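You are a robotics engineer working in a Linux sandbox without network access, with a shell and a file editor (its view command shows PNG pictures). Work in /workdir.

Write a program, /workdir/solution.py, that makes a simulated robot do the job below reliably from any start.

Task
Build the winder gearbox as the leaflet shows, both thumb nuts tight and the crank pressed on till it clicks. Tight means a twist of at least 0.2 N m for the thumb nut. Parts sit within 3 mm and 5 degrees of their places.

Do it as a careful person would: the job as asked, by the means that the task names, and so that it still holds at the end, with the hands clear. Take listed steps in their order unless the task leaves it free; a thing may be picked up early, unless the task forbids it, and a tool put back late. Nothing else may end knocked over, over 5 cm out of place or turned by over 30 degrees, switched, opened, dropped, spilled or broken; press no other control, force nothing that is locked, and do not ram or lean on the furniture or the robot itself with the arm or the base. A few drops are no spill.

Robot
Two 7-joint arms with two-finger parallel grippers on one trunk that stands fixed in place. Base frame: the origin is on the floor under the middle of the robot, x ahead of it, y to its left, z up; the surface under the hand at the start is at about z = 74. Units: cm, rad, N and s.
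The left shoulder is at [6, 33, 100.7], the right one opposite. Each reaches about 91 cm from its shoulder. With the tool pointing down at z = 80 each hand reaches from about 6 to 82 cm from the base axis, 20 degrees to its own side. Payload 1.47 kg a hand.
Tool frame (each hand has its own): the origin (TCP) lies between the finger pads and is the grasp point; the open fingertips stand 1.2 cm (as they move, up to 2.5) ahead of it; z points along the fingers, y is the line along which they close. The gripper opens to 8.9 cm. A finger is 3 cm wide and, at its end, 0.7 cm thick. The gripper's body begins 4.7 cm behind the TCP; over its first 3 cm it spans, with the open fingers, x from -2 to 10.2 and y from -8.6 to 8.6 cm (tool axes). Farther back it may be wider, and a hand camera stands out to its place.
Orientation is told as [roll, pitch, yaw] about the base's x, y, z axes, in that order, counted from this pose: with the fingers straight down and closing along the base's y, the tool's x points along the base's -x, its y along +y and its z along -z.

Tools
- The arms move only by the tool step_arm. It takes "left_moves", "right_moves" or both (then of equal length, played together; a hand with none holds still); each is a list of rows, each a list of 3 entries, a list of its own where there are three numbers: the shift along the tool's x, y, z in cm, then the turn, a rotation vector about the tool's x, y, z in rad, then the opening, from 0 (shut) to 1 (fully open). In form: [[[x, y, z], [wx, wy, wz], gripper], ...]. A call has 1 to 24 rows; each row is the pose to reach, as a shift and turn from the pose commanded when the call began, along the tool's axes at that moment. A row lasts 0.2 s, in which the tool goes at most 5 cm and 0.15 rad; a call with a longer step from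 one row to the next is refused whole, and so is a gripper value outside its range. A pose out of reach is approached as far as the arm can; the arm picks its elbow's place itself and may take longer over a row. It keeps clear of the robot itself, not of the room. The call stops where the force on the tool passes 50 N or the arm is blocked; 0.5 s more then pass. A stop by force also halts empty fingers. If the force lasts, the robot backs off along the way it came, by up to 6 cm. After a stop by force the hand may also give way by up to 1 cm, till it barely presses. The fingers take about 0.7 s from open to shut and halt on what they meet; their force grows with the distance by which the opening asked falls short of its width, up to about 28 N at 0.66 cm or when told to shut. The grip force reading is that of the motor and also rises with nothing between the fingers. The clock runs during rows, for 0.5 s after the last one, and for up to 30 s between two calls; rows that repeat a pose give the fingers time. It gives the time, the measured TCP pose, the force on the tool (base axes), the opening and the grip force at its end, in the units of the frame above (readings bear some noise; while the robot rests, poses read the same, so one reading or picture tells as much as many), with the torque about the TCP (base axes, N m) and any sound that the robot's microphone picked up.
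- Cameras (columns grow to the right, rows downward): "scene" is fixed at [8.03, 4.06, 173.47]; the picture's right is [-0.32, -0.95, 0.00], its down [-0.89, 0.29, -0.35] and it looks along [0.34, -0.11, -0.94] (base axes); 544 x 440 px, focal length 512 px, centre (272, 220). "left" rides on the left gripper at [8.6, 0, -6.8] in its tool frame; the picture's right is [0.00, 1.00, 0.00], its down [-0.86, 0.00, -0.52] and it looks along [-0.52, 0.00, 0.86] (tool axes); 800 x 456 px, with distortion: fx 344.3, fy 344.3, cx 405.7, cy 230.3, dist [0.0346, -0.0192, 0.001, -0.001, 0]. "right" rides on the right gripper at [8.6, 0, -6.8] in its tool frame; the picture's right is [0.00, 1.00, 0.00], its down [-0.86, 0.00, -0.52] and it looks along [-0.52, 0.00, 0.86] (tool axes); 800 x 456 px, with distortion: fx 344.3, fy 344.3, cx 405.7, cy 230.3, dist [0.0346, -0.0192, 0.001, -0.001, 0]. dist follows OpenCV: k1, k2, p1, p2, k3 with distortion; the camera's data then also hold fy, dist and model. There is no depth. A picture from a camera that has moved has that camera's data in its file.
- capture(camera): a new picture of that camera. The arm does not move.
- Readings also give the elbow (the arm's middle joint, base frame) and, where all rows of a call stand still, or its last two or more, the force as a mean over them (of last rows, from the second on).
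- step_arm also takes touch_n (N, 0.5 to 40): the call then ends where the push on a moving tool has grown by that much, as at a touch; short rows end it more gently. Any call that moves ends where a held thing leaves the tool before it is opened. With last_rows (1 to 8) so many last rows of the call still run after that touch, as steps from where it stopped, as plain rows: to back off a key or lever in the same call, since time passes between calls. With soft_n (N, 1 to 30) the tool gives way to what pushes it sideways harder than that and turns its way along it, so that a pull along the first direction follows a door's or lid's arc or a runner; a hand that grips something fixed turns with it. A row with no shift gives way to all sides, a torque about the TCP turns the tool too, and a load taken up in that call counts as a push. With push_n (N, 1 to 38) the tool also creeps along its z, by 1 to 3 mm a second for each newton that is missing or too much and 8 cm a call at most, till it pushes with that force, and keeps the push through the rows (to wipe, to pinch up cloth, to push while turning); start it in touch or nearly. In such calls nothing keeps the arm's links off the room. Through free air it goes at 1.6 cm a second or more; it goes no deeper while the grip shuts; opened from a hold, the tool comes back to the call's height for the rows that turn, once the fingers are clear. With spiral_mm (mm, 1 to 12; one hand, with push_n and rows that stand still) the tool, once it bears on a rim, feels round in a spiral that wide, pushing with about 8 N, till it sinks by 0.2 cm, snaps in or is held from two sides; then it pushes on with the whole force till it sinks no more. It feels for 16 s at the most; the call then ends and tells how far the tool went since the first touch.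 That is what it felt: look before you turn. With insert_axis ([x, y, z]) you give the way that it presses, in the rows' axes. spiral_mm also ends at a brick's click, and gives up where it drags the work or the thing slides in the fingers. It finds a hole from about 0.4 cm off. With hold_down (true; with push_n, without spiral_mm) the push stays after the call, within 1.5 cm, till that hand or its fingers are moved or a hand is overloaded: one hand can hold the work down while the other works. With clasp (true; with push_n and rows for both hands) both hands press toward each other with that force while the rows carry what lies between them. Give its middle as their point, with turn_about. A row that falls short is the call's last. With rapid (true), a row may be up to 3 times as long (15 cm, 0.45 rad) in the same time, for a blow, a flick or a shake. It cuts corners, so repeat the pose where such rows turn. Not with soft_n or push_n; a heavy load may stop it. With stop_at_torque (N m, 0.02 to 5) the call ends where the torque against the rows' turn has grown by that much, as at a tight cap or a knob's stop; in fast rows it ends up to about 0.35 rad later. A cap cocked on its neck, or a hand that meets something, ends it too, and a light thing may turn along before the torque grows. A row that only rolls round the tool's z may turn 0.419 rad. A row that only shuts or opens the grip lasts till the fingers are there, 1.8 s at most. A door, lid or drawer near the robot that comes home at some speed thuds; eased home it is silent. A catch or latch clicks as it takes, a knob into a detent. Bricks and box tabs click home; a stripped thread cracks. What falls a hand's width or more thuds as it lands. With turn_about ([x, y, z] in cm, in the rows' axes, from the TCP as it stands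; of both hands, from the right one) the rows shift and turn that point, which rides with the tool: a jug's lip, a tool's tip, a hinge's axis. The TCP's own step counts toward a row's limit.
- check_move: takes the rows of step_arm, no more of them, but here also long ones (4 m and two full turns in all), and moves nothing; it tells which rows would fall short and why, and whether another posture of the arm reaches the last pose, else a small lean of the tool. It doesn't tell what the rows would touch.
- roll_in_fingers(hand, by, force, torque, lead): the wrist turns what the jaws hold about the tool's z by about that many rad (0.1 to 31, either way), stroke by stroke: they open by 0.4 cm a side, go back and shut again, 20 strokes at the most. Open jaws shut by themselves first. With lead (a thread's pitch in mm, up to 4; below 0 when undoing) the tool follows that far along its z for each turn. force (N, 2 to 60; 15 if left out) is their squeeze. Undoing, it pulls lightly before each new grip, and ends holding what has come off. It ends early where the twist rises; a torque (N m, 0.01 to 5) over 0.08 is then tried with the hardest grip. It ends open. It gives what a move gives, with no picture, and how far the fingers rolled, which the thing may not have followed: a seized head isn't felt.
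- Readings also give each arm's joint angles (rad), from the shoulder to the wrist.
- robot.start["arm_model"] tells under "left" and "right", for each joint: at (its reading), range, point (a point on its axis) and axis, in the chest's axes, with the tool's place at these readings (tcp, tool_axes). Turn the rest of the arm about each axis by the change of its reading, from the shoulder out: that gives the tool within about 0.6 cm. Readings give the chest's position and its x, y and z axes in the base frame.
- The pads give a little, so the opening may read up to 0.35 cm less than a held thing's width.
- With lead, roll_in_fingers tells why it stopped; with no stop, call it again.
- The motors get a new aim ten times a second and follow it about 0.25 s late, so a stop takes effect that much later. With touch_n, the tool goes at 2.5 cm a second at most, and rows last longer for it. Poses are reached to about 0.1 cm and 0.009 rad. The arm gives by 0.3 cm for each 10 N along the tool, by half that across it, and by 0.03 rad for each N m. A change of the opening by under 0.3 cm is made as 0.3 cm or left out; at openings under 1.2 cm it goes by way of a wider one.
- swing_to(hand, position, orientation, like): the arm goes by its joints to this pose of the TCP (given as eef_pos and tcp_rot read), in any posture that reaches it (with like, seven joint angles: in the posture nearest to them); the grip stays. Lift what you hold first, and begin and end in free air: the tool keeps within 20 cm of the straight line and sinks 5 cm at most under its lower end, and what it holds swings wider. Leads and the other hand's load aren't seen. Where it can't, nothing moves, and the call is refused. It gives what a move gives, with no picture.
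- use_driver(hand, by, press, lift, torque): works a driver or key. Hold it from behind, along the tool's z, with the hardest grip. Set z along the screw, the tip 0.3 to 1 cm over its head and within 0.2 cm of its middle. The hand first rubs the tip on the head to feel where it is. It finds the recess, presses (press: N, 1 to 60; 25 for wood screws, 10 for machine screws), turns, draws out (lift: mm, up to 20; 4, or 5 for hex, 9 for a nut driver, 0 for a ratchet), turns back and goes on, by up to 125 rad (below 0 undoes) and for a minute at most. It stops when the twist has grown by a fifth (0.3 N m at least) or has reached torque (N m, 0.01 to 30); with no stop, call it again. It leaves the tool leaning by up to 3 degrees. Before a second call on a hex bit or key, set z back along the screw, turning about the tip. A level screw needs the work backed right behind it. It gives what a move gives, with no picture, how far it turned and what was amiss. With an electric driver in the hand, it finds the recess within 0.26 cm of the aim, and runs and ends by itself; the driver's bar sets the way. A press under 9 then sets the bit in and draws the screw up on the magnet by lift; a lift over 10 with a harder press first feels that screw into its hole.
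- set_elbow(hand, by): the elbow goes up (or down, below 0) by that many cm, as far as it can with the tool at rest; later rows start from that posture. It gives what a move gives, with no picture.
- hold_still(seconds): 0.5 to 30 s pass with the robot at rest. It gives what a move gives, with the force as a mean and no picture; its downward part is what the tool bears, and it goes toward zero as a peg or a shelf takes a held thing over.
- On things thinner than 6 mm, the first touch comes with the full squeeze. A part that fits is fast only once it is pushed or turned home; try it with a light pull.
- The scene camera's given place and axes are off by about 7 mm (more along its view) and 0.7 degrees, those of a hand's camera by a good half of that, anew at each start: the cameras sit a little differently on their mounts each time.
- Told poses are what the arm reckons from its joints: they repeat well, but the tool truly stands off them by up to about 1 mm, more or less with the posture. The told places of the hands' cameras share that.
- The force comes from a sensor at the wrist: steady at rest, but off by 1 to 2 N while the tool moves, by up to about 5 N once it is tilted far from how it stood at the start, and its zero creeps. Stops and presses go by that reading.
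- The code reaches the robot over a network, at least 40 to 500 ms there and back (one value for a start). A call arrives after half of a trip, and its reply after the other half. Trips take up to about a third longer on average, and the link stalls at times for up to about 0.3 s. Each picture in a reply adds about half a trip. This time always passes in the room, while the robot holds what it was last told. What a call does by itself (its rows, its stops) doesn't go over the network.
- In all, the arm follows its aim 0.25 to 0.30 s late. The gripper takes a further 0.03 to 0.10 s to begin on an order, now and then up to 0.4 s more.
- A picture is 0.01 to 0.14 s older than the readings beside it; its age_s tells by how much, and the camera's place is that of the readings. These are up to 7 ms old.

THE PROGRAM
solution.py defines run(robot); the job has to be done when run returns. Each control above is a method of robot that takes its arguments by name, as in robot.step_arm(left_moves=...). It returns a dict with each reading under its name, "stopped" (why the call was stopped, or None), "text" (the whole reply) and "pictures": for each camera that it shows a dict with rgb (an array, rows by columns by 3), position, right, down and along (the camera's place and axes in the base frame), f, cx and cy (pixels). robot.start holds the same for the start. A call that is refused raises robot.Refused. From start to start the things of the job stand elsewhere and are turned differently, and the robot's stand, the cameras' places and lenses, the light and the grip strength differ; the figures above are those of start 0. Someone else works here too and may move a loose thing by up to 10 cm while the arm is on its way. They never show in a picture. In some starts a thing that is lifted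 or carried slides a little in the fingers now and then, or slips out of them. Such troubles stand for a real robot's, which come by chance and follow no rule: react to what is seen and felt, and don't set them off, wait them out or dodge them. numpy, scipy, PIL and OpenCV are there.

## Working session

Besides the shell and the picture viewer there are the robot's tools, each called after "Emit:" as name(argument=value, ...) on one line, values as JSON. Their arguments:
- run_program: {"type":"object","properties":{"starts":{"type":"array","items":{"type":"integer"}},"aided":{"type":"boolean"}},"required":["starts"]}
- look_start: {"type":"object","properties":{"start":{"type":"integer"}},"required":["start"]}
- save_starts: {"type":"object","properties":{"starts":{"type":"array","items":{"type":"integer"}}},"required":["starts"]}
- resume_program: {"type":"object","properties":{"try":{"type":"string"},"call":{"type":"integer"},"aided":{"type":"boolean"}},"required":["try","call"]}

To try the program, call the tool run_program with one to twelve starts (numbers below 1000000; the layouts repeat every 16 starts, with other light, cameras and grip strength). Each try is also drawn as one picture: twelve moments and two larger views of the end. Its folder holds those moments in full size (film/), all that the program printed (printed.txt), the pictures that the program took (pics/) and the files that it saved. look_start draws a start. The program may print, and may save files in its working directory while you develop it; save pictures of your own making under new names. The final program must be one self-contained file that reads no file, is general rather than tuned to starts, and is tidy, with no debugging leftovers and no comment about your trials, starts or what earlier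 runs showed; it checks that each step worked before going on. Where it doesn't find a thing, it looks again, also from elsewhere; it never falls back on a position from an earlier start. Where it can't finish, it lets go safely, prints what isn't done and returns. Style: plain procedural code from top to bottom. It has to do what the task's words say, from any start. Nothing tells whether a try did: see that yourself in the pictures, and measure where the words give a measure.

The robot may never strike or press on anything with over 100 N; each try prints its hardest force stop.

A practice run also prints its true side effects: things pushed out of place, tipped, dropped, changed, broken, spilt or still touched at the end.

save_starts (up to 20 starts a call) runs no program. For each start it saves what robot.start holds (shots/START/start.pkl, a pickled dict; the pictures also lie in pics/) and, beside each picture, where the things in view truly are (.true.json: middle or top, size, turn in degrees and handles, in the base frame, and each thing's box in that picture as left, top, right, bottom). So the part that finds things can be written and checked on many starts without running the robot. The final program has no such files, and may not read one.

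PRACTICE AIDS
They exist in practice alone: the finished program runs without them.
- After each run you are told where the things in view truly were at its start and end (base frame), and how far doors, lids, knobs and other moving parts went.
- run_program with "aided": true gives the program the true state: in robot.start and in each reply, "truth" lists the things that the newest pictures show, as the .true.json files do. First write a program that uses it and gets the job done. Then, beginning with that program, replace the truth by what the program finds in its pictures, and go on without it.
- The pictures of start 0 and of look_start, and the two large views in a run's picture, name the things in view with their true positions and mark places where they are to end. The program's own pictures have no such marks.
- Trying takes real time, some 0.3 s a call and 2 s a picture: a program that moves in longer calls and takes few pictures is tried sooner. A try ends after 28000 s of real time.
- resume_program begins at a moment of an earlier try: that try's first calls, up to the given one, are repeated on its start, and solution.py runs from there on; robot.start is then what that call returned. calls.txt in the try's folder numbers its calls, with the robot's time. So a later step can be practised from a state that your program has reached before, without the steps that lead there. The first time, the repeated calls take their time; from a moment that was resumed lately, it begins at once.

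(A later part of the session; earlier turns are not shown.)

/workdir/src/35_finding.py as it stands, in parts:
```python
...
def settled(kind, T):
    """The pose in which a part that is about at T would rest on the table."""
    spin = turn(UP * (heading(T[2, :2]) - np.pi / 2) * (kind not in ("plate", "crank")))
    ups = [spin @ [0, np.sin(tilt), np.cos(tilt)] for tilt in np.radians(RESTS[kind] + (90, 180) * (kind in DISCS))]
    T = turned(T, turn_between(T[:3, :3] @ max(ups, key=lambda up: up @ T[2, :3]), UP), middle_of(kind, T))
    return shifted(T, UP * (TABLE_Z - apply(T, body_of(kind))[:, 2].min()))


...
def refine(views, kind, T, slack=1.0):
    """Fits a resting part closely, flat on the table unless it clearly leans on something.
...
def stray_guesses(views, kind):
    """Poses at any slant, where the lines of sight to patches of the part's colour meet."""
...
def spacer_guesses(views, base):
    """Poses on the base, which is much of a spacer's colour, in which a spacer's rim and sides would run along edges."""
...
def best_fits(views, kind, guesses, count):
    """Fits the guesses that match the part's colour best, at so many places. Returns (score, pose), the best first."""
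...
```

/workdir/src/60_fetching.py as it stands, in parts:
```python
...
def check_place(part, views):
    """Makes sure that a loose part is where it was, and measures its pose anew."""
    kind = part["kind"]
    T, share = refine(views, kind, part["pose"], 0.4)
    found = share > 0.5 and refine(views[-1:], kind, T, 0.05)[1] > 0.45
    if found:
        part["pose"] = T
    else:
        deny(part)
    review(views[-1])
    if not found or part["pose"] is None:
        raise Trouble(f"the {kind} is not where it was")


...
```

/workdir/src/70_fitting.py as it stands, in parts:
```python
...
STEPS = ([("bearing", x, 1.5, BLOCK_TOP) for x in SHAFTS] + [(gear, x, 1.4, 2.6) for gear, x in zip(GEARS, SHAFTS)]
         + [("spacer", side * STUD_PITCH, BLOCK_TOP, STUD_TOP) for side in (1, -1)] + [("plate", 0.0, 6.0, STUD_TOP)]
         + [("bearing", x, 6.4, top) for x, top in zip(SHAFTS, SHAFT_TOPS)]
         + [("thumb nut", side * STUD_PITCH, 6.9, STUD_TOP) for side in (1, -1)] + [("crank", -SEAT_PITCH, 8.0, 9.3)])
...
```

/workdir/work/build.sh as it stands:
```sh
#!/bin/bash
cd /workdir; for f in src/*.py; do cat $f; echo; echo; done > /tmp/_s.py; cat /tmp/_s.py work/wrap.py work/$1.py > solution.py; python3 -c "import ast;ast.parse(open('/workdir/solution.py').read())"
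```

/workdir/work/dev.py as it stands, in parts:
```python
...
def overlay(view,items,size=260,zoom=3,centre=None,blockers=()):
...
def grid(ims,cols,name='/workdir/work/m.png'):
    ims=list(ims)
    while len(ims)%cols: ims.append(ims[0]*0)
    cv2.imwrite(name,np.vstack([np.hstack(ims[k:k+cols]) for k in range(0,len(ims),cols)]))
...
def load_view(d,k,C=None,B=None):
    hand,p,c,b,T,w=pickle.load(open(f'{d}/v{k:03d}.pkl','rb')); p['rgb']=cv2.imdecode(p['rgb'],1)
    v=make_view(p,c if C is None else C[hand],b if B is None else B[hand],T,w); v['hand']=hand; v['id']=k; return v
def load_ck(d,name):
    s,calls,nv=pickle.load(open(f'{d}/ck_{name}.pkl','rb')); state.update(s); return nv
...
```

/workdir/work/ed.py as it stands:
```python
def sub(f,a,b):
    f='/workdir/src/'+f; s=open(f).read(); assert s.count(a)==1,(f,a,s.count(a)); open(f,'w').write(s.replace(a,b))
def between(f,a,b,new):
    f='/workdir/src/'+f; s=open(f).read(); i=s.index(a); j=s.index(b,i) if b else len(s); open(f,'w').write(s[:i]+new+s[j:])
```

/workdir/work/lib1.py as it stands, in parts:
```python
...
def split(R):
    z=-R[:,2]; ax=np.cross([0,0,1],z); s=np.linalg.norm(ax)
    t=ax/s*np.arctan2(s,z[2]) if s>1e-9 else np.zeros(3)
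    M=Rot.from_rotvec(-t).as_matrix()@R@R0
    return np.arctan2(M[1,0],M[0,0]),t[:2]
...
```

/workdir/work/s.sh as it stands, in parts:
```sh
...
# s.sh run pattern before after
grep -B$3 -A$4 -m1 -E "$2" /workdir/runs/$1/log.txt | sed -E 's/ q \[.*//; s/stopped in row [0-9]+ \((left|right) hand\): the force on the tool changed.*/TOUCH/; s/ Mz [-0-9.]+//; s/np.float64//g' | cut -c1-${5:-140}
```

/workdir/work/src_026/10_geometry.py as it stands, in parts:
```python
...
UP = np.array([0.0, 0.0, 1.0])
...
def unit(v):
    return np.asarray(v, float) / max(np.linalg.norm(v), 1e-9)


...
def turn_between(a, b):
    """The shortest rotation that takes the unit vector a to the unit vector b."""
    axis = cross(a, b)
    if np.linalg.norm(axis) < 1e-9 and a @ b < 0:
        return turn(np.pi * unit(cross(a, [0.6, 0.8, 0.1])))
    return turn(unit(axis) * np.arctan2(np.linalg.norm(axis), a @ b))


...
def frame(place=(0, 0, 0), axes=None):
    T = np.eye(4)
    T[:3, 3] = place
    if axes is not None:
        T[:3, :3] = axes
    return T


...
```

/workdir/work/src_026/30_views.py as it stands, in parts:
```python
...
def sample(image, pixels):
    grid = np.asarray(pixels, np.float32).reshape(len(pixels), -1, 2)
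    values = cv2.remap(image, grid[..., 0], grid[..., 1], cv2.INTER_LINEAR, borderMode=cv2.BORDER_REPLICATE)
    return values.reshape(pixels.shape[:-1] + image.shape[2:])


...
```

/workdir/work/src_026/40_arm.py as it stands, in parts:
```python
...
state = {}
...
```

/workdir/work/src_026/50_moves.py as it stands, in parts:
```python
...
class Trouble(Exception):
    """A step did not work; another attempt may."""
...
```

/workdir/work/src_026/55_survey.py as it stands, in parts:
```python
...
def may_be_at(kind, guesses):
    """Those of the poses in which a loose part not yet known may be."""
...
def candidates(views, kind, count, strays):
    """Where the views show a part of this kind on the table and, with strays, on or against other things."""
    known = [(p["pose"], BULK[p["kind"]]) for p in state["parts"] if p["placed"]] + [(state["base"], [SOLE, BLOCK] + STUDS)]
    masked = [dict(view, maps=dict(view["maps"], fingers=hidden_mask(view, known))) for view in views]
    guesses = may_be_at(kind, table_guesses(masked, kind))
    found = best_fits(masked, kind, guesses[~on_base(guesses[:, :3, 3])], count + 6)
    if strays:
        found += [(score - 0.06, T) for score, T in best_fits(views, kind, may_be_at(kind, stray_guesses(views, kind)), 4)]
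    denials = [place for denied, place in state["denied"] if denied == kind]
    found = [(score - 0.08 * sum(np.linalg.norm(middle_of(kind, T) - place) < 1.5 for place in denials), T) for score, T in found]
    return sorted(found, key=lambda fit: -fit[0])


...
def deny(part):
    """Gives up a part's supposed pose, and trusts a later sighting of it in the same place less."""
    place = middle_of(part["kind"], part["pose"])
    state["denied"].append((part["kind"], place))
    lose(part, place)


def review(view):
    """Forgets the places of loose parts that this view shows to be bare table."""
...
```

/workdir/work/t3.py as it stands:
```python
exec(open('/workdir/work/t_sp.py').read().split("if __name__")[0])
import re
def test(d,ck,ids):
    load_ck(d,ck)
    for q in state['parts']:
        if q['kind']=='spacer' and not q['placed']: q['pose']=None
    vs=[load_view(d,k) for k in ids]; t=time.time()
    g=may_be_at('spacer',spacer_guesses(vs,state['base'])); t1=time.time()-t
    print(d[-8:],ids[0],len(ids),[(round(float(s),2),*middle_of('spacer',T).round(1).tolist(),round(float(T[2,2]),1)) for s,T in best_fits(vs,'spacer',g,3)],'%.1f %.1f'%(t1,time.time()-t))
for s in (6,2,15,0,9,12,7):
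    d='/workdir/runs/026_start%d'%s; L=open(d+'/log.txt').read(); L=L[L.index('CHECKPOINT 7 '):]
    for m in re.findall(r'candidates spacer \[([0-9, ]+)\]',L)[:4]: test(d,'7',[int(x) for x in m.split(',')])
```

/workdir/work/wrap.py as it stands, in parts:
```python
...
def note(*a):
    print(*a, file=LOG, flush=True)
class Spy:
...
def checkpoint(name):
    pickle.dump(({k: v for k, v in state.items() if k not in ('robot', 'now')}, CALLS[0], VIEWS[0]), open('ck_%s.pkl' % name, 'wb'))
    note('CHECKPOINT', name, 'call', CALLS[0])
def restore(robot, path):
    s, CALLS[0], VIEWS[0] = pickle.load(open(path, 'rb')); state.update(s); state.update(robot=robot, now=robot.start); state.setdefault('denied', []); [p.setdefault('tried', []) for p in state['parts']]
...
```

```bash
cd /workdir; cat > /tmp/p.py <<'E'
exec(open('/workdir/work/ed.py').read())
sub('30_views.py','''    values = cv2.remap(image, grid[..., 0], grid[..., 1], cv2.INTER_LINEAR, borderMode=cv2.BORDER_REPLICATE)
    return values.reshape(''','''    values = [cv2.remap(image, part[..., 0], part[..., 1], cv2.INTER_LINEAR, borderMode=cv2.BORDER_REPLICATE)
              for part in np.array_split(grid, 1 + len(grid) // 30000)]
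    return np.concatenate(values).reshape(''')
E
python3 /tmp/p.py; python3 work/t3.py
```

```text
6_start6 75 3 [(0.89, 64.8, 1.6, 77.8, 1.0), (0.58, 64.9, -0.3, 74.8, -0.0), (0.57, 64.9, -3.1, 74.8, 0.0)] 1.0 1.2
6_start6 75 6 [(0.83, 64.8, 1.5, 77.8, 1.0), (0.58, 64.8, -0.5, 75.5, 0.0), (0.57, 65.0, -3.9, 74.8, 0.0)] 1.3 1.6
6_start6 75 9 [(0.89, 64.8, 1.5, 77.8, 1.0), (0.62, 64.9, -0.2, 74.8, -0.0), (0.56, 64.9, -2.9, 74.8, -0.0)] 2.2 2.5
6_start6 84 8 [(0.79, 64.9, 1.6, 77.7, 1.0), (0.7, 64.9, -14.5, 75.4, 0.1), (0.58, 64.9, -11.9, 75.3, -0.0)] 1.8 2.1
6_start2 84 3 [(0.62, 54.7, -16.2, 76.6, 0.0), (0.58, 54.8, -10.8, 76.0, -0.1), (0.55, 54.7, -14.2, 76.5, 0.2)] 0.7 0.9
6_start2 87 3 [(0.73, 55.4, -24.7, 75.9, 0.0), (0.49, 54.7, -8.5, 77.9, 1.0), (0.39, 54.8, -6.3, 77.8, 1.0)] 0.6 0.8
6_start2 90 3 [(0.74, 55.4, -24.7, 76.0, 0.0), (0.53, 55.4, -13.9, 76.0, 0.0), (0.46, 54.8, -8.5, 77.8, 1.0)] 0.8 0.9
6_start2 90 6 [(0.66, 54.8, -11.6, 75.6, 0.0), (0.6, 54.8, -14.2, 74.8, -0.0), (0.44, 54.7, -8.6, 77.8, 1.0)] 1.5 1.7
_start15 96 3 [(0.69, 60.7, -14.2, 77.0, 0.1), (0.43, 67.3, -7.1, 79.3, -0.0), (0.42, 67.3, -5.8, 79.3, -0.0)] 0.8 1.0
_start15 96 6 [(0.67, 60.6, -14.1, 76.8, 0.1), (0.56, 59.7, -2.0, 74.8, -0.0), (0.4, 60.0, -4.1, 75.6, -0.1)] 1.5 1.7
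_start15 102 3 [(0.71, 60.6, -14.1, 76.8, 0.1), (0.52, 67.2, -6.1, 76.1, 0.0), (0.45, 67.4, -7.3, 78.4, -0.1)] 0.8 0.9
_start15 102 6 [(0.63, 60.6, -14.1, 76.8, 0.2), (0.58, 59.7, -1.7, 74.8, -0.0), (0.5, 59.7, -3.7, 74.8, 0.0)] 1.4 1.6
6_start0 69 3 [(0.56, 45.5, -14.8, 74.8, 0.0), (0.5, 46.2, -9.9, 75.8, 0.1)] 0.8 1.1
6_start0 69 6 [(0.56, 44.7, -14.8, 75.5, -0.1), (0.49, 46.2, -9.9, 75.9, 0.1), (0.48, 45.7, -12.8, 75.8, -0.1)] 1.6 2.1
6_start0 69 9 [(0.56, 45.5, -13.8, 74.8, 0.0), (0.48, 46.2, -9.9, 75.9, 0.1), (0.43, 44.5, -14.4, 77.5, 1.0)] 2.4 2.9
6_start0 78 8 [(0.68, 44.8, -14.8, 74.8, -0.0)] 1.9 2.1
6_start9 79 3 [(0.66, 50.6, -14.2, 75.0, -0.2), (0.61, 49.4, -6.7, 76.5, 0.0), (0.53, 49.5, -11.5, 76.2, -0.2)] 0.8 1.0
6_start9 91 3 [(0.62, 49.9, -0.7, 75.1, -0.3), (0.58, 53.4, 3.2, 75.7, -0.0), (0.56, 50.0, -4.0, 76.1, 0.1)] 0.7 1.0
_start12 76 3 [(0.7, 59.9, -3.2, 75.3, 0.1), (0.59, 59.9, -0.6, 75.9, -0.1), (0.49, 59.9, 1.0, 77.6, 1.0)] 0.7 1.0
_start12 86 3 [(0.73, 59.6, -6.4, 75.7, 0.3), (0.7, 59.2, -4.4, 76.3, 0.3), (0.51, 59.9, -0.4, 75.7, -0.3)] 0.7 1.0
6_start7 91 3 [(0.53, 63.9, -5.6, 76.6, 0.0), (0.52, 64.9, -8.3, 74.8, -0.0)] 0.7 0.8
```

```bash
cd /workdir; cat > /tmp/p.py <<'E'
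exec(open('/workdir/work/ed.py').read())
sub('55_survey.py','''stray_guesses(views, kind)), 4)]
''','''stray_guesses(views, kind)), 4)]
    if strays and kind == "spacer":
        found += [(score - 0.13, T) for score, T in best_fits(views, kind, may_be_at(kind, spacer_guesses(views, state["base"])), 3)]
''')
E
python3 /tmp/p.py; cat work/t2.py | head -30; grep -h -B12 "has slipped" runs/02[456]*/log.txt | grep -E "DEV DROP|has slipped" | awk '/DEV/{d=1;next} {if(!d)print; d=0}' | sort | uniq -c
```

```text
import sys
exec(open('/workdir/work/t_sp.py').read().split("if __name__")[0])
stats={k:([],[]) for k in COUNTS}
for n in map(int,sys.argv[1:]):
    d='/workdir/runs/024_start%d'%n; vs=views_of(d); map_room(vs); state['denied']=[]
    for p in state['parts']: p['pose']=None
    tr=truth(n); t0=time.process_time()
    for kind in COUNTS:
        got=0
        for s,T in candidates(vs,kind,COUNTS[kind],False):
            c=box_centre(kind,T); ok=any(k==kind and np.linalg.norm(c-t)<1.3 for k,t,_,_ in tr); got+=ok
            stats[kind][0 if ok else 1].append(round(float(s),2))
            if ok and got<=COUNTS[kind]:
                [p for p in state['parts'] if p['kind']==kind and p['pose'] is None][0]['pose']=T
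            if (not ok and s>0.5) or (ok and s<0.62): print(n,kind,'TRUE' if ok else 'false',round(s,2),c,round(T[2,2],2))
        if got!=COUNTS[kind]: print(n,kind,'got',got)
    print(n,'cpu %.0f'%(time.process_time()-t0),flush=True)
for k,(a,b) in stats.items(): print(k,'true',sorted(a)[:5],'false',sorted(b)[-5:])
      3 >> Trouble: the bearing has slipped out of the fingers.
      1 >> Trouble: the double gear has slipped out of the fingers.
      1 >> Trouble: the plate has slipped out of the fingers.
      4 >> Trouble: the spacer has slipped out of the fingers.
      1 >> Trouble: the spool pinion has slipped out of the fingers.
      1 >> Trouble: the thumb nut has slipped out of the fingers.
```

```bash
cd /workdir; cat > work/e13.py <<'E'
_run, _install, _begin, _survey, ALL = run, install, begin, survey, list(STEPS)
SEEN=set()
def install(*step):
    k=ALL.index(step)
    if k not in SEEN: SEEN.add(k); checkpoint(str(k))
    return _install(*step)
def survey(): pass
def begin(robot): pass
_print=print
def print(*a,**k):
    if k: return _print(*a,**k)
    note('>>',*a); _print(*a)
import glob
def run(robot):
    robot=Spy(robot); want=np.array(robot.start['left_joint angles']+robot.start['right_joint angles']); t=robot.start['time']
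    best=min(glob.glob('/workdir/runs/%s_start*'%FROM),key=lambda d:abs(float(open(d+'/calls.txt').read().strip().split('\n')[-1].split()[1])-t))
    restore(robot,best+'/ck_end.pkl'); state['denied']=[]; _print(best)
    for p in state['parts']:
        p['tried']=[]
        if not p['placed'] and p['pose'] is None: p['searches']=0
    k=sum(p['placed'] for p in state['parts']); STEPS[:]=ALL[k:k+MORE]
    try: _run(robot); checkpoint('end'); note('CPU',_time.process_time())
    except Exception: note(traceback.format_exc()); _print('CRASH')
FROM='026'; MORE=1
E
work/build.sh e13; for s in 0 2 6 7 9 12 14 15; do echo $s $(grep "CHECKPOINT end" runs/026_start$s/log.txt); done; python3 work/t2.py 3 5 7 8 9 10 12 14 2>&1 | tail -22
```

```text
0 CHECKPOINT end call 400
2 CHECKPOINT end call 754
6 CHECKPOINT end call 1266
7 CHECKPOINT end call 2531
9 CHECKPOINT end call 1335
12 CHECKPOINT end call 1204
14 CHECKPOINT end call 709
15 CHECKPOINT end call 949
8 cpu 24
9 spool pinion false 0.66 [63.356 10.238 75.94 ] 0.17
9 spool pinion false 0.55 [64.753  8.831 75.862] 0.08
9 thumb nut false 0.5 [63.561  9.155 74.6  ] 1.0
9 cpu 21
10 thumb nut false 0.56 [65.09 32.48 74.6 ] 1.0
10 spacer false 0.55 [68.314 -1.196 74.8  ] -0.0
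10 spacer false 0.51 [ 68.751 -20.393  74.8  ] -0.0
10 spacer false 0.5 [68.208 -5.623 74.8  ] 0.0
10 cpu 26
12 cpu 27
14 thumb nut false 0.51 [54.545  6.928 74.6  ] 1.0
14 spacer false 0.51 [81.648 40.8   74.8  ] -0.0
14 cpu 21
plate true [0.74, 0.8, 0.81, 0.83, 0.84] false []
double gear true [0.77, 0.77, 0.78, 0.79, 0.81] false [0.18, 0.23, 0.23, 0.33]
crank gear true [0.75, 0.75, 0.77, 0.77, 0.86] false [0.34, 0.34, 0.34, 0.35, 0.37]
crank true [0.82, 0.89, 0.92, 0.92, 0.93] false [0.29, 0.3, 0.3, 0.32, 0.32]
spool pinion true [0.73, 0.82, 0.85, 0.91, 0.92] false [0.47, 0.52, 0.53, 0.55, 0.66]
bearing true [0.62, 0.63, 0.66, 0.66, 0.66] false [0.23, 0.24, 0.4]
thumb nut true [0.83, 0.84, 0.85, 0.85, 0.85] false [0.48, 0.5, 0.51, 0.56, 0.56]
spacer true [0.72, 0.75, 0.77, 0.79, 0.83] false [0.52, 0.55, 0.57, 0.58, 0.59]
```

Emit:
resume_program(try="026_start14", call=709)

```text
start 14: the program ran to its end; ended at 1717 s after 186 calls; force stops 0; side effects: none; picture: runs/028_start14/film.png
truly, at the start (base frame, cm): crank gear middle [34.9, 20.2, 77.9], turned 19.0 degrees; double gear middle [66.6, 19.0, 77.0], turned 167.0 degrees; spool pinion middle [54.0, 6.8, 77.3], turned -35.0 degrees; ball bearing middle [41.0, -13.7, 74.4], turned -53.0 degrees; ball bearing middle [61.5, -42.9, 74.4], turned -19.0 degrees; ball bearing middle [43.4, -20.3, 74.4], turned 82.0 degrees; ball bearing middle [42.7, -53.9, 74.4], turned -137.0 degrees; ball bearing middle [59.0, -33.6, 74.4], turned 4.0 degrees; ball bearing middle [47.0, -38.5, 74.4], turned 100.0 degrees; bearing plate middle [42.4, 1.9, 74.4], turned -90.0 degrees; spacer tube middle [46.5, 18.1, 76.0], turned 121.0 degrees; spacer tube middle [61.3, -13.1, 76.0], turned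 138.0 degrees; thumb nut middle [44.5, -30.1, 74.6], turned 21.0 degrees; thumb nut middle [34.5, -35.4, 74.6], turned -33.0 degrees; crank middle [34.8, -6.7, 74.9], turned 64.0 degrees; gearbox base middle [53.5, -17.0, 77.8], turned -90.0 degrees
truly, at the end (base frame, cm): crank gear middle [53.4, -13.4, 79.2], turned -5.0 degrees; double gear middle [53.4, -17.0, 78.3], turned 161.0 degrees; spool pinion middle [53.4, -20.7, 78.3], turned 122.0 degrees; ball bearing middle [53.4, -20.7, 80.8], turned 173.0 degrees; ball bearing middle [53.4, -20.7, 75.9], turned 165.0 degrees; ball bearing middle [53.4, -13.4, 80.8], turned -106.0 degrees; ball bearing middle [53.4, -13.4, 75.9], turned 6.0 degrees; ball bearing middle [53.4, -17.0, 80.8], turned 179.0 degrees; bearing plate middle [53.4, -17.0, 80.4], turned -91.0 degrees; spacer tube middle [53.5, -8.8, 78.0], turned -71.0 degrees; spacer tube middle [53.3, -25.2, 78.0], turned -133.0 degrees; thumb nut middle [53.3, -25.2, 81.5], turned -139.0 degrees; thumb nut middle [53.5, -8.8, 81.5], turned -18.0 degrees; crank middle [34.8, -6.7, 74.9], turned 64.0 degrees; brown mailer right front ear middle [35.6, 41.8, 74.1], turned to -0.0 degrees (shut 90.0, open 0.0); brown mailer right outer wall middle [44.5, 41.2, 74.1], turned to 0.0 degrees (shut 90.0, open 0.0)
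truly, parts that move: brown mailer right front ear turns from 90 (shut) to 0 (open) degrees: -0 at the start, -0 to -0 on the way, -0 at the end; brown mailer right outer wall turns from 90 (shut) to 0 (open) degrees: 0 at the start, 0 to 0 on the way, 0 at the end; brown mailer right inner wall turns from 90 (shut) to 0 (open) degrees: 0 at the start, 0 to 0 on the way, 0 at the end; brown mailer right wall top turns from 90 (shut) to 0 (open) degrees: 0 at the start, 0 to 0 on the way, 0 at the end; brown mailer front wall turns from 90 (shut) to 0 (open) degrees: 0 at the start, 0 to 0 on the way, 0 at the end
/workdir/runs/026_start14
Trouble: the thumb nut does not take the thread this way up.
Trouble: the thumb nut is not where it was.
Trouble: the thumb nut does not take the thread this way up.
Trouble: the thumb nut is not where it was.
The gearbox is built: both thumb nuts are tight and the crank has clicked.
```

```bash
cd /workdir; grep -E "candidates|PICK|^>>|FIT|PUT|TOP|   at|held now|touch_n': 2\}|roll" runs/028_start14/log.txt | sed -E 's/ q \[.*//; s/stopped in row [0-9]+ \((left|right) hand\): the force on the tool changed.*/TOUCH/; s/ Mz [-0-9.]+//; s/np.float64//g' | cut -c1-150; grep "  view" runs/028_start14/log.txt | tr '\n' ' '
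```

```text
PICK thumb nut [35.  3. 74.] [0. 0. 1.] -1.571 left fit (0, 0, 0.3) 2.2 -2.36 [0. 0. 0.]
   at [35.05   2.977 74.   ] [-0. -0.  1.] -1.571
   at [35.037  2.963 74.   ] [-0.  0.  1.] -1.571
FIT thumb nut [-8.26  0.    6.9 ] left
   held now [-0.01   0.029  2.787] [ 0.  0. -1.] 2.356
>> Trouble: the thumb nut does not take the thread this way up.
PUT DOWN
   held now [-0.008  0.03   1.587] [-0.  0.  1.] 2.356
  #730 1310s step l [35.02, 2.98, 76.78] [0.002, 0.0, 1.307] F [0.5, -0.2, 0.4] w 2.72 {'touch_n': 2} TOUCH
PICK thumb nut [35.   3.  75.2] [ 0.  0. -1.] 2.094 left put down (0, 0, 0) 16.3 0.0 [ 0.   -0.45  0.  ]
   at [34.942  2.886 75.2  ] [-0. -0. -1.] 2.094
   at [34.962  2.89  75.2  ] [ 0.  0. -1.] 2.094
PUT DOWN
   held now [-0.082  0.024  2.035] [ 0.437 -0.004  0.9  ] 1.092
  #748 1345s step l [37.01, 4.09, 76.67] [0.005, 0.998, 0.527] F [0.4, -0.2, 1.0] w 2.72 {'touch_n': 2} TOUCH
PICK thumb nut [35.523  3.302 75.377] [-0.866 -0.5    0.   ] 2.094 left put down (0, 0, 0.6) 11.0 0.52 [0. 0. 0.]
>> Trouble: the thumb nut is not where it was.
   candidates thumb nut [148, 149, 150] [(0.76, 35.7, 3.2, 75.4, 0.0), (0.42, 35.2, 3.1, 75.2, 1.0)]
PICK thumb nut [34.652  2.653 75.378] [0.869 0.495 0.   ] -1.053 right put down (0, 0, 0.6) 25.7 -2.62 [0. 0. 0.]
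   at [34.639  2.689 75.378] [0.861 0.509 0.   ] -1.037
   at [34.631  2.655 75.378] [0.857 0.516 0.   ] -1.029
PUT DOWN
   held now [-0.649 -0.002  1.458] [ 1.     0.011 -0.016] 1.555
  #777 1400s step r [34.6, 2.24, 76.89] [0.01, 0.684, -2.082] F [1.1, 0.7, 0.2] w 2.67 {'touch_n': 2} TOUCH
   candidates thumb nut [154, 155, 156] [(0.94, 34.5, 2.0, 75.2, 1.0), (0.88, 34.5, 2.0, 75.2, 1.0), (0.24, 34.3, -1.1, 83.5, 0.2)]
PICK thumb nut [34.5    1.954 74.   ] [-0. -0.  1.] 0.0 left fit (0, 0, 0.3) 2.1 0.79 [0. 0. 0.]
   at [34.496  1.945 74.   ] [-0.  0.  1.] 0.0
   at [34.475  1.963 74.   ] [-0. -0.  1.] 0.0
FIT thumb nut [-8.26  0.    6.9 ] left
   held now [-0.071  0.024  2.782] [ 0.003 -0.    -1.   ] -2.354
>> Trouble: the thumb nut does not take the thread this way up.
PUT DOWN
   held now [-0.068  0.028  1.582] [-0.003  0.     1.   ] -2.354
  #809 1458s step l [35.02, 2.93, 76.78] [0.0, 0.003, 1.309] F [0.4, 0.1, 0.3] w 2.72 {'touch_n': 2} TOUCH
PICK thumb nut [35.   3.  75.2] [ 0. -0. -1.] 0.524 left put down (0, 0, 0) 16.3 0.0 [ 0.   -0.45  0.  ]
   at [35.023  2.918 75.2  ] [-0. -0. -1.] 0.524
   at [35.02   2.915 75.2  ] [ 0.  0. -1.] 0.524
PUT DOWN
   held now [-0.021  0.015  2.015] [ 0.435 -0.     0.9  ] 2.571
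  #827 1490s step l [37.0, 4.19, 76.64] [-0.007, 0.998, 0.517] F [0.4, 0.1, 0.7] w 2.72 {'touch_n': 2} TOUCH
PICK thumb nut [35.523  3.302 75.377] [-0.866 -0.5    0.   ] 2.094 left put down (0, 0, 0.6) 11.0 0.52 [0. 0. 0.]
>> Trouble: the thumb nut is not where it was.
   candidates thumb nut [165, 166, 167] [(0.73, 34.7, 2.8, 75.4, 0.0), (0.43, 35.1, 2.8, 75.2, 1.0)]
PICK thumb nut [35.718  3.429 75.377] [-0.866 -0.5    0.   ] -1.047 right put down (0, 0, 0.6) 25.7 -2.62 [0. 0. 0.]
   at [35.672  3.46  75.377] [-0.847 -0.532 -0.   ] -1.01
   at [35.664  3.424 75.377] [-0.865 -0.502 -0.   ] -1.045
PUT DOWN
   held now [0.608 0.003 1.378] [-1.     0.004  0.001] 1.571
  #856 1544s step r [35.82, 2.58, 76.9] [-0.002, -0.702, 2.621] F [1.3, 0.7, 0.2] w 2.67 {'touch_n': 2} TOUCH
   candidates thumb nut [171, 172, 173] [(0.93, 35.3, 2.9, 75.2, 1.0), (0.87, 35.3, 2.9, 75.2, 1.0)]
PICK thumb nut [35.275  2.872 74.   ] [ 0. -0.  1.] 0.0 left fit (0, 0, 0.3) 2.2 0.79 [0. 0. 0.]
   at [35.249  2.9   74.   ] [ 0. -0.  1.] 0.0
   at [35.252  2.903 74.   ] [-0. -0.  1.] -0.0
FIT thumb nut [-8.26  0.    6.9 ] left
   held now [-0.095  0.024  2.767] [-0.001  0.    -1.   ] -2.357
  #886 1652s roll l [53.41, -8.83, 83.65] [0.009, 0.0, -0.692] F [0.3, 0.0, 0.4] w 4.12 {'by': 31, 'force': 15, 'torque': 0.3, 'lead': (1.25)}  finger
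  #887 1706s roll l [53.46, -8.82, 83.55] [0.0, 0.007, -2.683] F [0.3, 0.1, 0.6] w 4.12 {'by': 31, 'force': 15, 'torque': 0.3, 'lead': (1.25)} the twi
   TOP off 0.008
>> The gearbox is built: both thumb nuts are tight and the crank has clicked.
  view 140 left   view 141 left   view 142 left   view 143 left   view 144 left   view 145 left   view 146 left   view 147 left   view 148 left   view 149 left   view 150 left   view 151 right   view 152 right   view 153 right   view 154 left   view 155 left   view 156 left   view 157 left   view 158 left   view 159 left   view 160 left   view 161 left   view 162 left   view 163 left   view 164 left   view 165 left   view 166 left   view 167 left   view 168 right   view 169 right   view 170 right   view 171 left   view 172 left   view 173 left   view 174 left   view 175 left   view 176 left 
```

```bash
cd /workdir; cat > work/t3.py <<'E'
exec(open('/workdir/work/dev.py').read())
d='/workdir/runs/028_start14'; load_ck(d,'13')
T0=frame((35.523,3.302,75.377),turn_between(UP,unit([-0.866,-0.5,0]))); T0=settled('thumb nut',T0)
ims=[]
for k in (147,164,151,152):
    v=load_view(d,k); T,s=refine([v],'thumb nut',T0,0.4); print(T[:3,3],T[:3,2],s)
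    ims+=[overlay(v,[('thumb nut',T0)],130,3),overlay(v,[('thumb nut',T)],130,3)]
grid(ims,4)
E
python3 work/t3.py
```

```text
[35.682  3.25  75.377] [-0.864 -0.504  0.   ] 0.9342105263157895
[35.709  3.428 75.377] [-0.87  -0.494  0.   ] 0.9634146341463414
[35.673  3.304 75.377] [-0.858 -0.514 -0.   ] 0.8571428571428571
[35.642  3.255 75.377] [-0.869 -0.494 -0.   ] 0.9821428571428571
```

View /workdir/work/m.png

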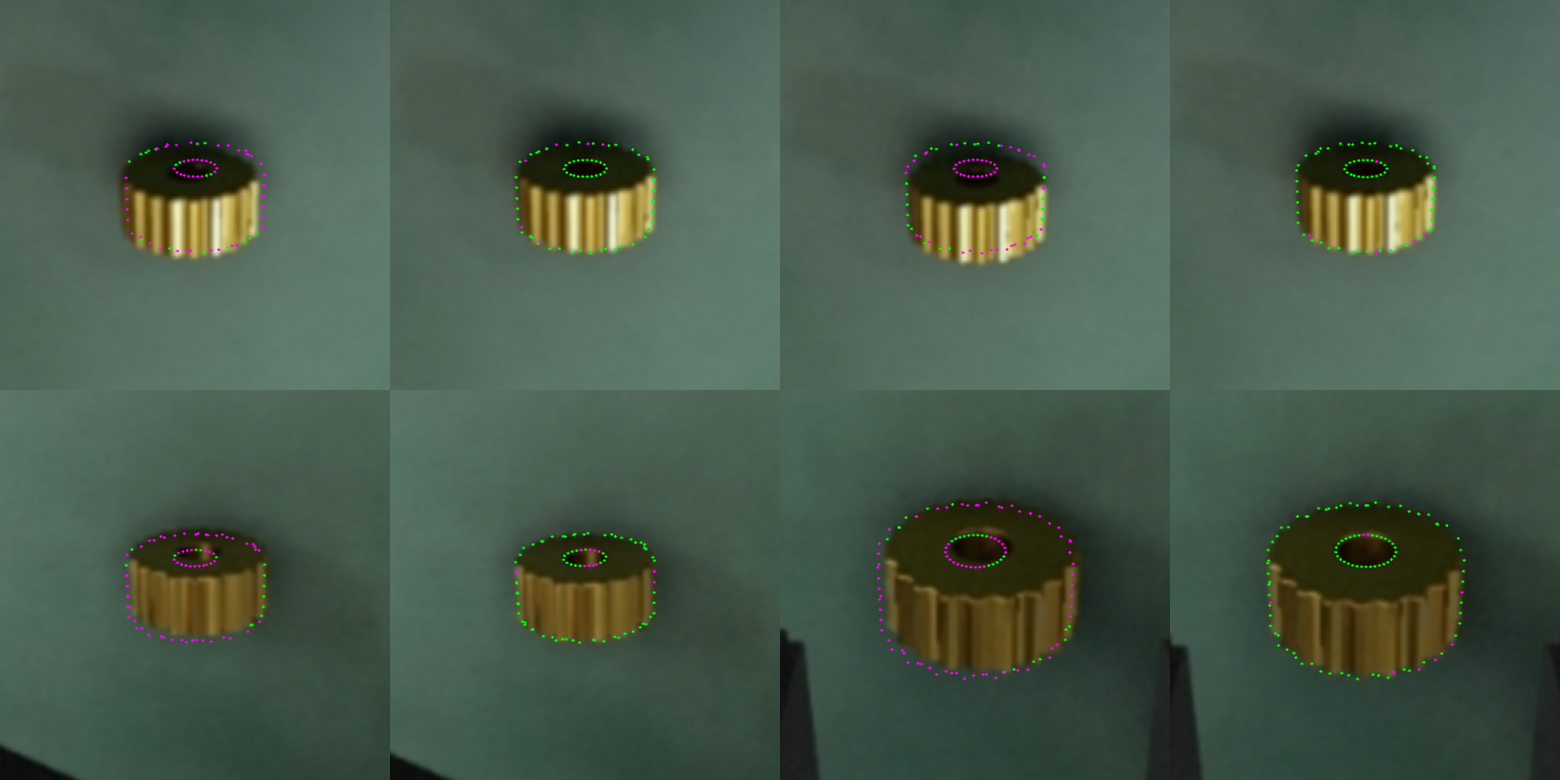

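```bash
cd /workdir; cat > /tmp/p.py <<'E'
exec(open('/workdir/work/ed.py').read())
sub('60_fetching.py','''    if found:
        part["pose"] = T
    else:
        deny(part)
    review(views[-1])
    if not found or part["pose"] is None:
        raise Trouble(f"the {kind} is not where it was")
''','''    if not found:
        deny(part)
    review(views[-1])
    if not found:
        raise Trouble(f"the {kind} is not where it was")
    part["pose"] = T
''')
E
python3 /tmp/p.py; work/build.sh e13
```

```text
(no output)
```

Emit:
resume_program(try="026_start2", call=754)

```text
start 2: the program ran to its end; ended at 1693 s after 66 calls; force stops 0; side effects: none; picture: runs/029_start2/film.png
truly, at the start (base frame, cm): crank gear middle [67.2, -0.9, 77.9], turned 98.0 degrees; double gear middle [39.1, -11.7, 77.0], turned -70.0 degrees; spool pinion middle [77.5, 14.6, 77.0], turned 176.0 degrees; ball bearing middle [71.8, -43.0, 74.4], turned 95.0 degrees; ball bearing middle [59.4, -53.5, 74.4], turned -38.0 degrees; ball bearing middle [56.8, -43.2, 74.4], turned 177.0 degrees; ball bearing middle [47.9, -54.1, 74.4], turned 16.0 degrees; ball bearing middle [46.7, -42.1, 74.4], turned -46.0 degrees; ball bearing middle [66.7, -23.2, 74.4], turned -157.0 degrees; bearing plate middle [48.7, 3.4, 74.4], turned -90.0 degrees; spacer tube middle [67.8, -17.2, 76.0], turned -149.0 degrees; spacer tube middle [69.3, 14.0, 76.0], turned -86.0 degrees; thumb nut middle [38.2, -22.5, 74.6], turned 168.0 degrees; thumb nut middle [55.4, -35.6, 74.6], turned -93.0 degrees; crank middle [40.8, -2.2, 74.9], turned 53.0 degrees; gear holder middle [59.3, 7.9, 74.7], turned -90.0 degrees
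truly, at the end (base frame, cm): crank gear middle [58.5, -13.4, 79.2], turned -157.0 degrees; double gear middle [58.4, -17.0, 78.3], turned -83.0 degrees; spool pinion middle [58.5, -20.6, 78.3], turned 108.0 degrees; ball bearing middle [59.4, -53.5, 74.4], turned -38.0 degrees; ball bearing middle [58.5, -13.4, 75.9], turned 16.0 degrees; ball bearing middle [47.9, -54.1, 74.4], turned 16.0 degrees; ball bearing middle [58.5, -20.6, 75.9], turned -45.0 degrees; ball bearing middle [48.1, -7.7, 74.4], turned 59.0 degrees; bearing plate middle [48.7, 3.4, 74.4], turned -90.0 degrees; spacer tube middle [58.5, -25.2, 78.0], turned 16.0 degrees; spacer tube middle [58.5, -8.8, 78.0], turned 11.0 degrees; thumb nut middle [38.2, -22.5, 74.6], turned 168.0 degrees; thumb nut middle [55.4, -35.6, 74.6], turned -93.0 degrees; crank middle [40.8, -2.2, 74.9], turned 53.0 degrees; brown mailer right front ear middle [40.6, 41.8, 74.1], turned to -0.0 degrees (shut 90.0, open 0.0); brown mailer front wall middle [40.5, 54.0, 74.1], turned to 0.0 degrees (shut 90.0, open 0.0)
truly, parts that move: brown mailer right front ear turns from 90 (shut) to 0 (open) degrees: -0 at the start, -0 to -0 on the way, -0 at the end; brown mailer right inner wall turns from 90 (shut) to 0 (open) degrees: 0 at the start, 0 to 0 on the way, 0 at the end; brown mailer front wall turns from 90 (shut) to 0 (open) degrees: 0 at the start, 0 to 0 on the way, 0 at the end
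/workdir/runs/026_start2
The gearbox is built: both thumb nuts are tight and the crank has clicked.
```

Emit:
resume_program(try="026_start15", call=949)

```text
start 15: the program ran to its end; ended at 1866 s after 75 calls; force stops 0; side effects: none; picture: runs/030_start15/film.png
truly, at the start (base frame, cm): crank gear middle [43.3, 9.5, 77.9], turned 84.0 degrees; double gear middle [55.5, 29.0, 77.0], turned 178.0 degrees; spool pinion middle [75.5, 29.1, 77.0], turned -167.0 degrees; ball bearing middle [55.5, -30.5, 74.4], turned 5.0 degrees; ball bearing middle [57.1, -23.3, 74.4], turned -119.0 degrees; ball bearing middle [60.3, -43.0, 74.4], turned -72.0 degrees; ball bearing middle [50.7, -17.6, 74.4], turned -57.0 degrees; ball bearing middle [74.4, -43.0, 74.4], turned -124.0 degrees; ball bearing middle [63.2, -30.3, 74.4], turned -130.0 degrees; bearing plate middle [52.9, 15.3, 74.4], turned -90.0 degrees; spacer tube middle [84.8, 15.4, 76.0], turned -95.0 degrees; spacer tube middle [73.3, 2.5, 76.0], turned 38.0 degrees; thumb nut middle [55.3, -40.7, 74.6], turned -15.0 degrees; thumb nut middle [70.0, -33.7, 74.6], turned 0.0 degrees; crank middle [51.1, -6.0, 74.9], turned 74.0 degrees; gearbox base middle [63.5, -7.0, 77.8], turned -90.0 degrees
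truly, at the end (base frame, cm): crank gear middle [63.5, -3.4, 79.2], turned -60.0 degrees; double gear middle [63.5, -7.0, 78.3], turned 150.0 degrees; spool pinion middle [63.6, -10.6, 78.3], turned 5.0 degrees; ball bearing middle [55.5, -30.5, 74.4], turned 5.0 degrees; ball bearing middle [60.3, -43.0, 74.4], turned -72.0 degrees; ball bearing middle [63.5, -10.6, 75.9], turned -75.0 degrees; ball bearing middle [74.4, -43.0, 74.4], turned -124.0 degrees; ball bearing middle [63.5, -3.4, 75.9], turned 33.0 degrees; bearing plate middle [52.9, 15.3, 74.4], turned -90.0 degrees; spacer tube middle [63.5, -15.2, 78.0], turned -49.0 degrees; spacer tube middle [63.5, 1.2, 78.0], turned 64.0 degrees; thumb nut middle [55.3, -40.7, 74.6], turned -15.0 degrees; thumb nut middle [70.0, -33.7, 74.6], turned 0.0 degrees; crank middle [51.1, -6.0, 74.9], turned 74.0 degrees; red bracket middle [59.0, 36.2, 75.0], turned -98.0 degrees
truly, parts that move: brown mailer right front ear turns from 90 (shut) to 0 (open) degrees: -0 at the start, -0 to -0 on the way, -0 at the end; brown mailer right lid wing turns from 90 (shut) to 0 (open) degrees: 0 at the start, 0 to 0 on the way, 0 at the end; brown mailer right back ear turns from 90 (shut) to 0 (open) degrees: 0 at the start, 0 to 0 on the way, 0 at the end; brown mailer front wall turns from 90 (shut) to 0 (open) degrees: 0 at the start, 0 to 0 on the way, 0 at the end; brown mailer right inner wall turns from 90 (shut) to 0 (open) degrees: 0 at the start, 0 to 0 on the way, 0 at the end; brown mailer tuck flap turns from 90 (shut) to 0 (open) degrees: -0 at the start, -0 to -0 on the way, -0 at the end
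/workdir/runs/026_start15
The gearbox is built: both thumb nuts are tight and the crank has clicked.
```

Emit:
resume_program(try="026_start9", call=1335)

```text
start 9: the program ran to its end; ended at 2745 s after 173 calls; force stops 0; side effects: none; picture: runs/031_start9/film.png
truly, at the start (base frame, cm): crank gear middle [60.9, 33.6, 77.9], turned -70.0 degrees; double gear middle [43.1, -6.0, 77.0], turned -126.0 degrees; spool pinion middle [62.9, 8.9, 77.0], turned -93.0 degrees; ball bearing middle [47.2, -27.9, 74.4], turned 175.0 degrees; ball bearing middle [44.4, -13.3, 74.4], turned -5.0 degrees; ball bearing middle [53.2, -26.8, 74.4], turned -59.0 degrees; ball bearing middle [64.7, -11.8, 74.4], turned -14.0 degrees; ball bearing middle [60.6, -22.7, 74.4], turned -141.0 degrees; ball bearing middle [36.7, -25.9, 74.4], turned 154.0 degrees; bearing plate middle [42.5, 10.5, 74.4], turned 96.0 degrees; spacer tube middle [34.1, 5.3, 76.0], turned -82.0 degrees; spacer tube middle [62.3, -7.4, 76.0], turned -43.0 degrees; thumb nut middle [34.0, -12.3, 74.6], turned -73.0 degrees; thumb nut middle [70.6, -43.7, 74.6], turned 137.0 degrees; crank middle [42.6, 29.0, 74.9], turned -88.0 degrees; gearbox base middle [53.5, -7.0, 77.8], turned -90.0 degrees
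truly, at the end (base frame, cm): 
truly, parts that move: brown mailer right front ear turns from 90 (shut) to 0 (open) degrees: -0 at the start, -0 to -0 on the way, -0 at the end; brown mailer right inner wall turns from 90 (shut) to 0 (open) degrees: 0 at the start, 0 to 0 on the way, 0 at the end
/workdir/runs/026_start9
Trouble: the fingers met something at the bearing.
Trouble: the fingers met something at the bearing.
Trouble: the bearing has slipped out of the fingers.
Trouble: the bearing is -0.4 cm off its height.
Trouble: the bearing is -0.4 cm off its height.
Trouble: the bearing is -0.5 cm off its height.
Trouble: the bearing is -0.5 cm off its height.
Trouble: the bearing is -0.4 cm off its height.
Trouble: the bearing is -0.4 cm off its height.
Trouble: the bearing is -0.4 cm off its height.
Trouble: the bearing is -0.4 cm off its height.
Trouble: the bearing is -0.4 cm off its height.
Not fitted: bearing.
```

```bash
cd /workdir; grep -E "candidates|PICK|^>>|FIT|PUT|TOP|   at|held now|touch_n|base moves" runs/031_start9/log.txt | sed -E 's/ q \[.*//; s/stopped in row [0-9]+ \((left|right) hand\): the force on the tool changed.*/TOUCH/; s/ Mz [-0-9.]+//; s/np.float64//g' | cut -c1-150 | head -50
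```

```text
   candidates bearing [428, 429, 430] [(0.98, 47.0, -6.4, 74.8, 1.0), (0.93, 59.7, -9.7, 74.8, 1.0), (0.92, 47.0, -6.4, 74.8, 1.0)]
PICK bearing [47.023 -6.364 74.   ] [-0.  0.  1.] -0.0 right fit (0, 0, 0.24) 5.1 3.14 [-0. -0.  0.]
   at [47.004 -6.415 74.   ] [-0.  0.  1.] -0.0
   at [46.984 -6.427 74.   ] [0. 0. 1.] 0.0
  #1351 2459s step r [47.02, -6.39, 77.29] [0.001, -0.002, -3.138] F [-0.3, 0.0, 0.0] w 3.87 {'touch_n': 3.5} TOUCH
>> Trouble: the fingers met something at the bearing.
PICK bearing [46.984 -6.427 74.   ] [0. 0. 1.] 0.0 left fit (0, 0, 0.24) 19.1 -3.14 [-0.  0.  0.]
   at [47.05  -6.308 74.   ] [0. 0. 1.] 0.0
   at [47.028 -6.326 74.   ] [0. 0. 1.] 0.0
  #1360 2473s step l [47.06, -6.35, 77.37] [0.0, -0.002, 3.14] F [1.2, 0.2, 2.0] w 3.87 {'touch_n': 3.5} TOUCH
>> Trouble: the fingers met something at the bearing.
PICK bearing [47.028 -6.326 74.   ] [0. 0. 1.] 0.0 right put down (0, 0, 0.24) 23.8 2.62 [-0.3  -0.52  0.  ]
   at [46.997 -6.426 74.   ] [0. 0. 1.] 0.0
   at [46.972 -6.457 74.   ] [0. 0. 1.] 0.0
  #1370 2489s step r [46.4, -6.13, 77.06] [0.005, 0.599, 2.621] F [-0.5, 0.0, -0.4] w 3.87 {'touch_n': 3.5}  
PUT DOWN
>> Trouble: the bearing has slipped out of the fingers.
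   candidates bearing [437, 438, 439] []
   candidates bearing [437, 438, 439, 440, 441, 442] []
   candidates bearing [437, 438, 439, 440, 441, 442, 443, 444, 445] []
   candidates bearing [446, 447, 448, 449, 450, 451, 452, 453] [(0.73, 59.6, -9.7, 74.8, 1.0), (0.66, 59.6, -9.7, 74.8, 1.0), (0.3, 51.7, -3.2, 77.5, 
PICK bearing [59.583 -9.724 74.   ] [-0. -0.  1.] -0.0 right put down (0, 0, 0.24) 24.4 3.14 [ 0. -0.  0.]
   at [59.644 -9.781 74.   ] [-0. -0.  1.] -0.0
   at [59.667 -9.797 74.   ] [ 0. -0.  1.] -0.0
  #1424 2590s step r [60.63, -9.78, 76.76] [0.0, 0.0, -3.138] F [-0.6, 0.1, -0.5] w 3.2 {'touch_n': 3.5}  
PUT DOWN
   held now [-1.115  0.075  2.754] [-0.  0. -1.] 0.002
  #1432 2601s step r [36.14, -2.92, 77.29] [0.002, 0.003, 3.14] F [-0.5, 0.1, -0.7] w 2.56 {'touch_n': 3}  
  #1433 2604s step r [36.15, -2.94, 76.78] [0.002, 0.003, 3.14] F [-0.5, 0.2, -0.4] w 2.56 {'touch_n': 2} TOUCH
PICK bearing [35. -3. 74.] [0. 0. 1.] 0.0 right fit (0, 0, 0.24) 2.1 2.62 [0. 0. 0.]
   at [35.146 -2.926 74.   ] [-0.  0.  1.] -0.0
   at [35.113 -2.956 74.   ] [-0.  0.  1.] -0.0
  #1443 2617s step r [35.18, -2.99, 76.77] [0.002, 0.003, 2.62] F [-0.5, 0.0, -0.5] w 3.84 {'touch_n': 3.5}  
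FIT bearing [-3.63  0.    6.4 ] right
   held now [-0.14   0.06   2.964] [ 0.003  0.    -1.   ] -0.523
   base moves [-0.02 -0.  ] 0.002
  #1449 2625s step r [53.71, -3.74, 86.63] [0.002, 0.0, 1.578] F [-0.6, 0.3, -0.8] w 2.53 {'touch_n': 4}  
  #1450 2631s step r [53.74, -3.75, 83.71] [0.002, 0.002, 1.578] F [-0.5, 0.2, -0.8] w 2.53 {'touch_n': 2.5}  
  #1455 2637s step r [53.68, -3.65, 84.43] [0.002, 0.0, 1.578] F [-0.6, 0.3, -0.6] w 1.52 {'touch_n': 4}  
  #1456 2640s step r [53.65, -3.65, 83.28] [0.002, 0.0, 1.578] F [-0.4, 0.3, -0.5] w 1.52 {'touch_n': 3}  
   TOP off -0.426
>> Trouble: the bearing is -0.4 cm off its height.
  #1463 2655s step l [53.63, -3.54, 84.36] [-0.005, 0.0, -1.567] F [1.8, 0.0, 1.3] w 1.47 {'touch_n': 4}  
  #1464 2658s step l [53.67, -3.57, 83.27] [-0.003, 0.0, -1.567] F [1.5, 0.0, 1.3] w 1.47 {'touch_n': 3}  
   TOP off -0.436
>> Trouble: the bearing is -0.4 cm off its height.
  #1469 2667s step l [53.64, -3.56, 84.39] [-0.005, 0.0, -1.567] F [1.7, 0.1, 1.6] w 1.47 {'touch_n': 4}  
  #1470 2670s step l [53.6, -3.55, 83.25] [-0.003, 0.0, -1.567] F [1.6, -0.1, 1.6] w 1.47 {'touch_n': 3}  
   TOP off -0.456
>> Trouble: the bearing is -0.5 cm off its height.
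```

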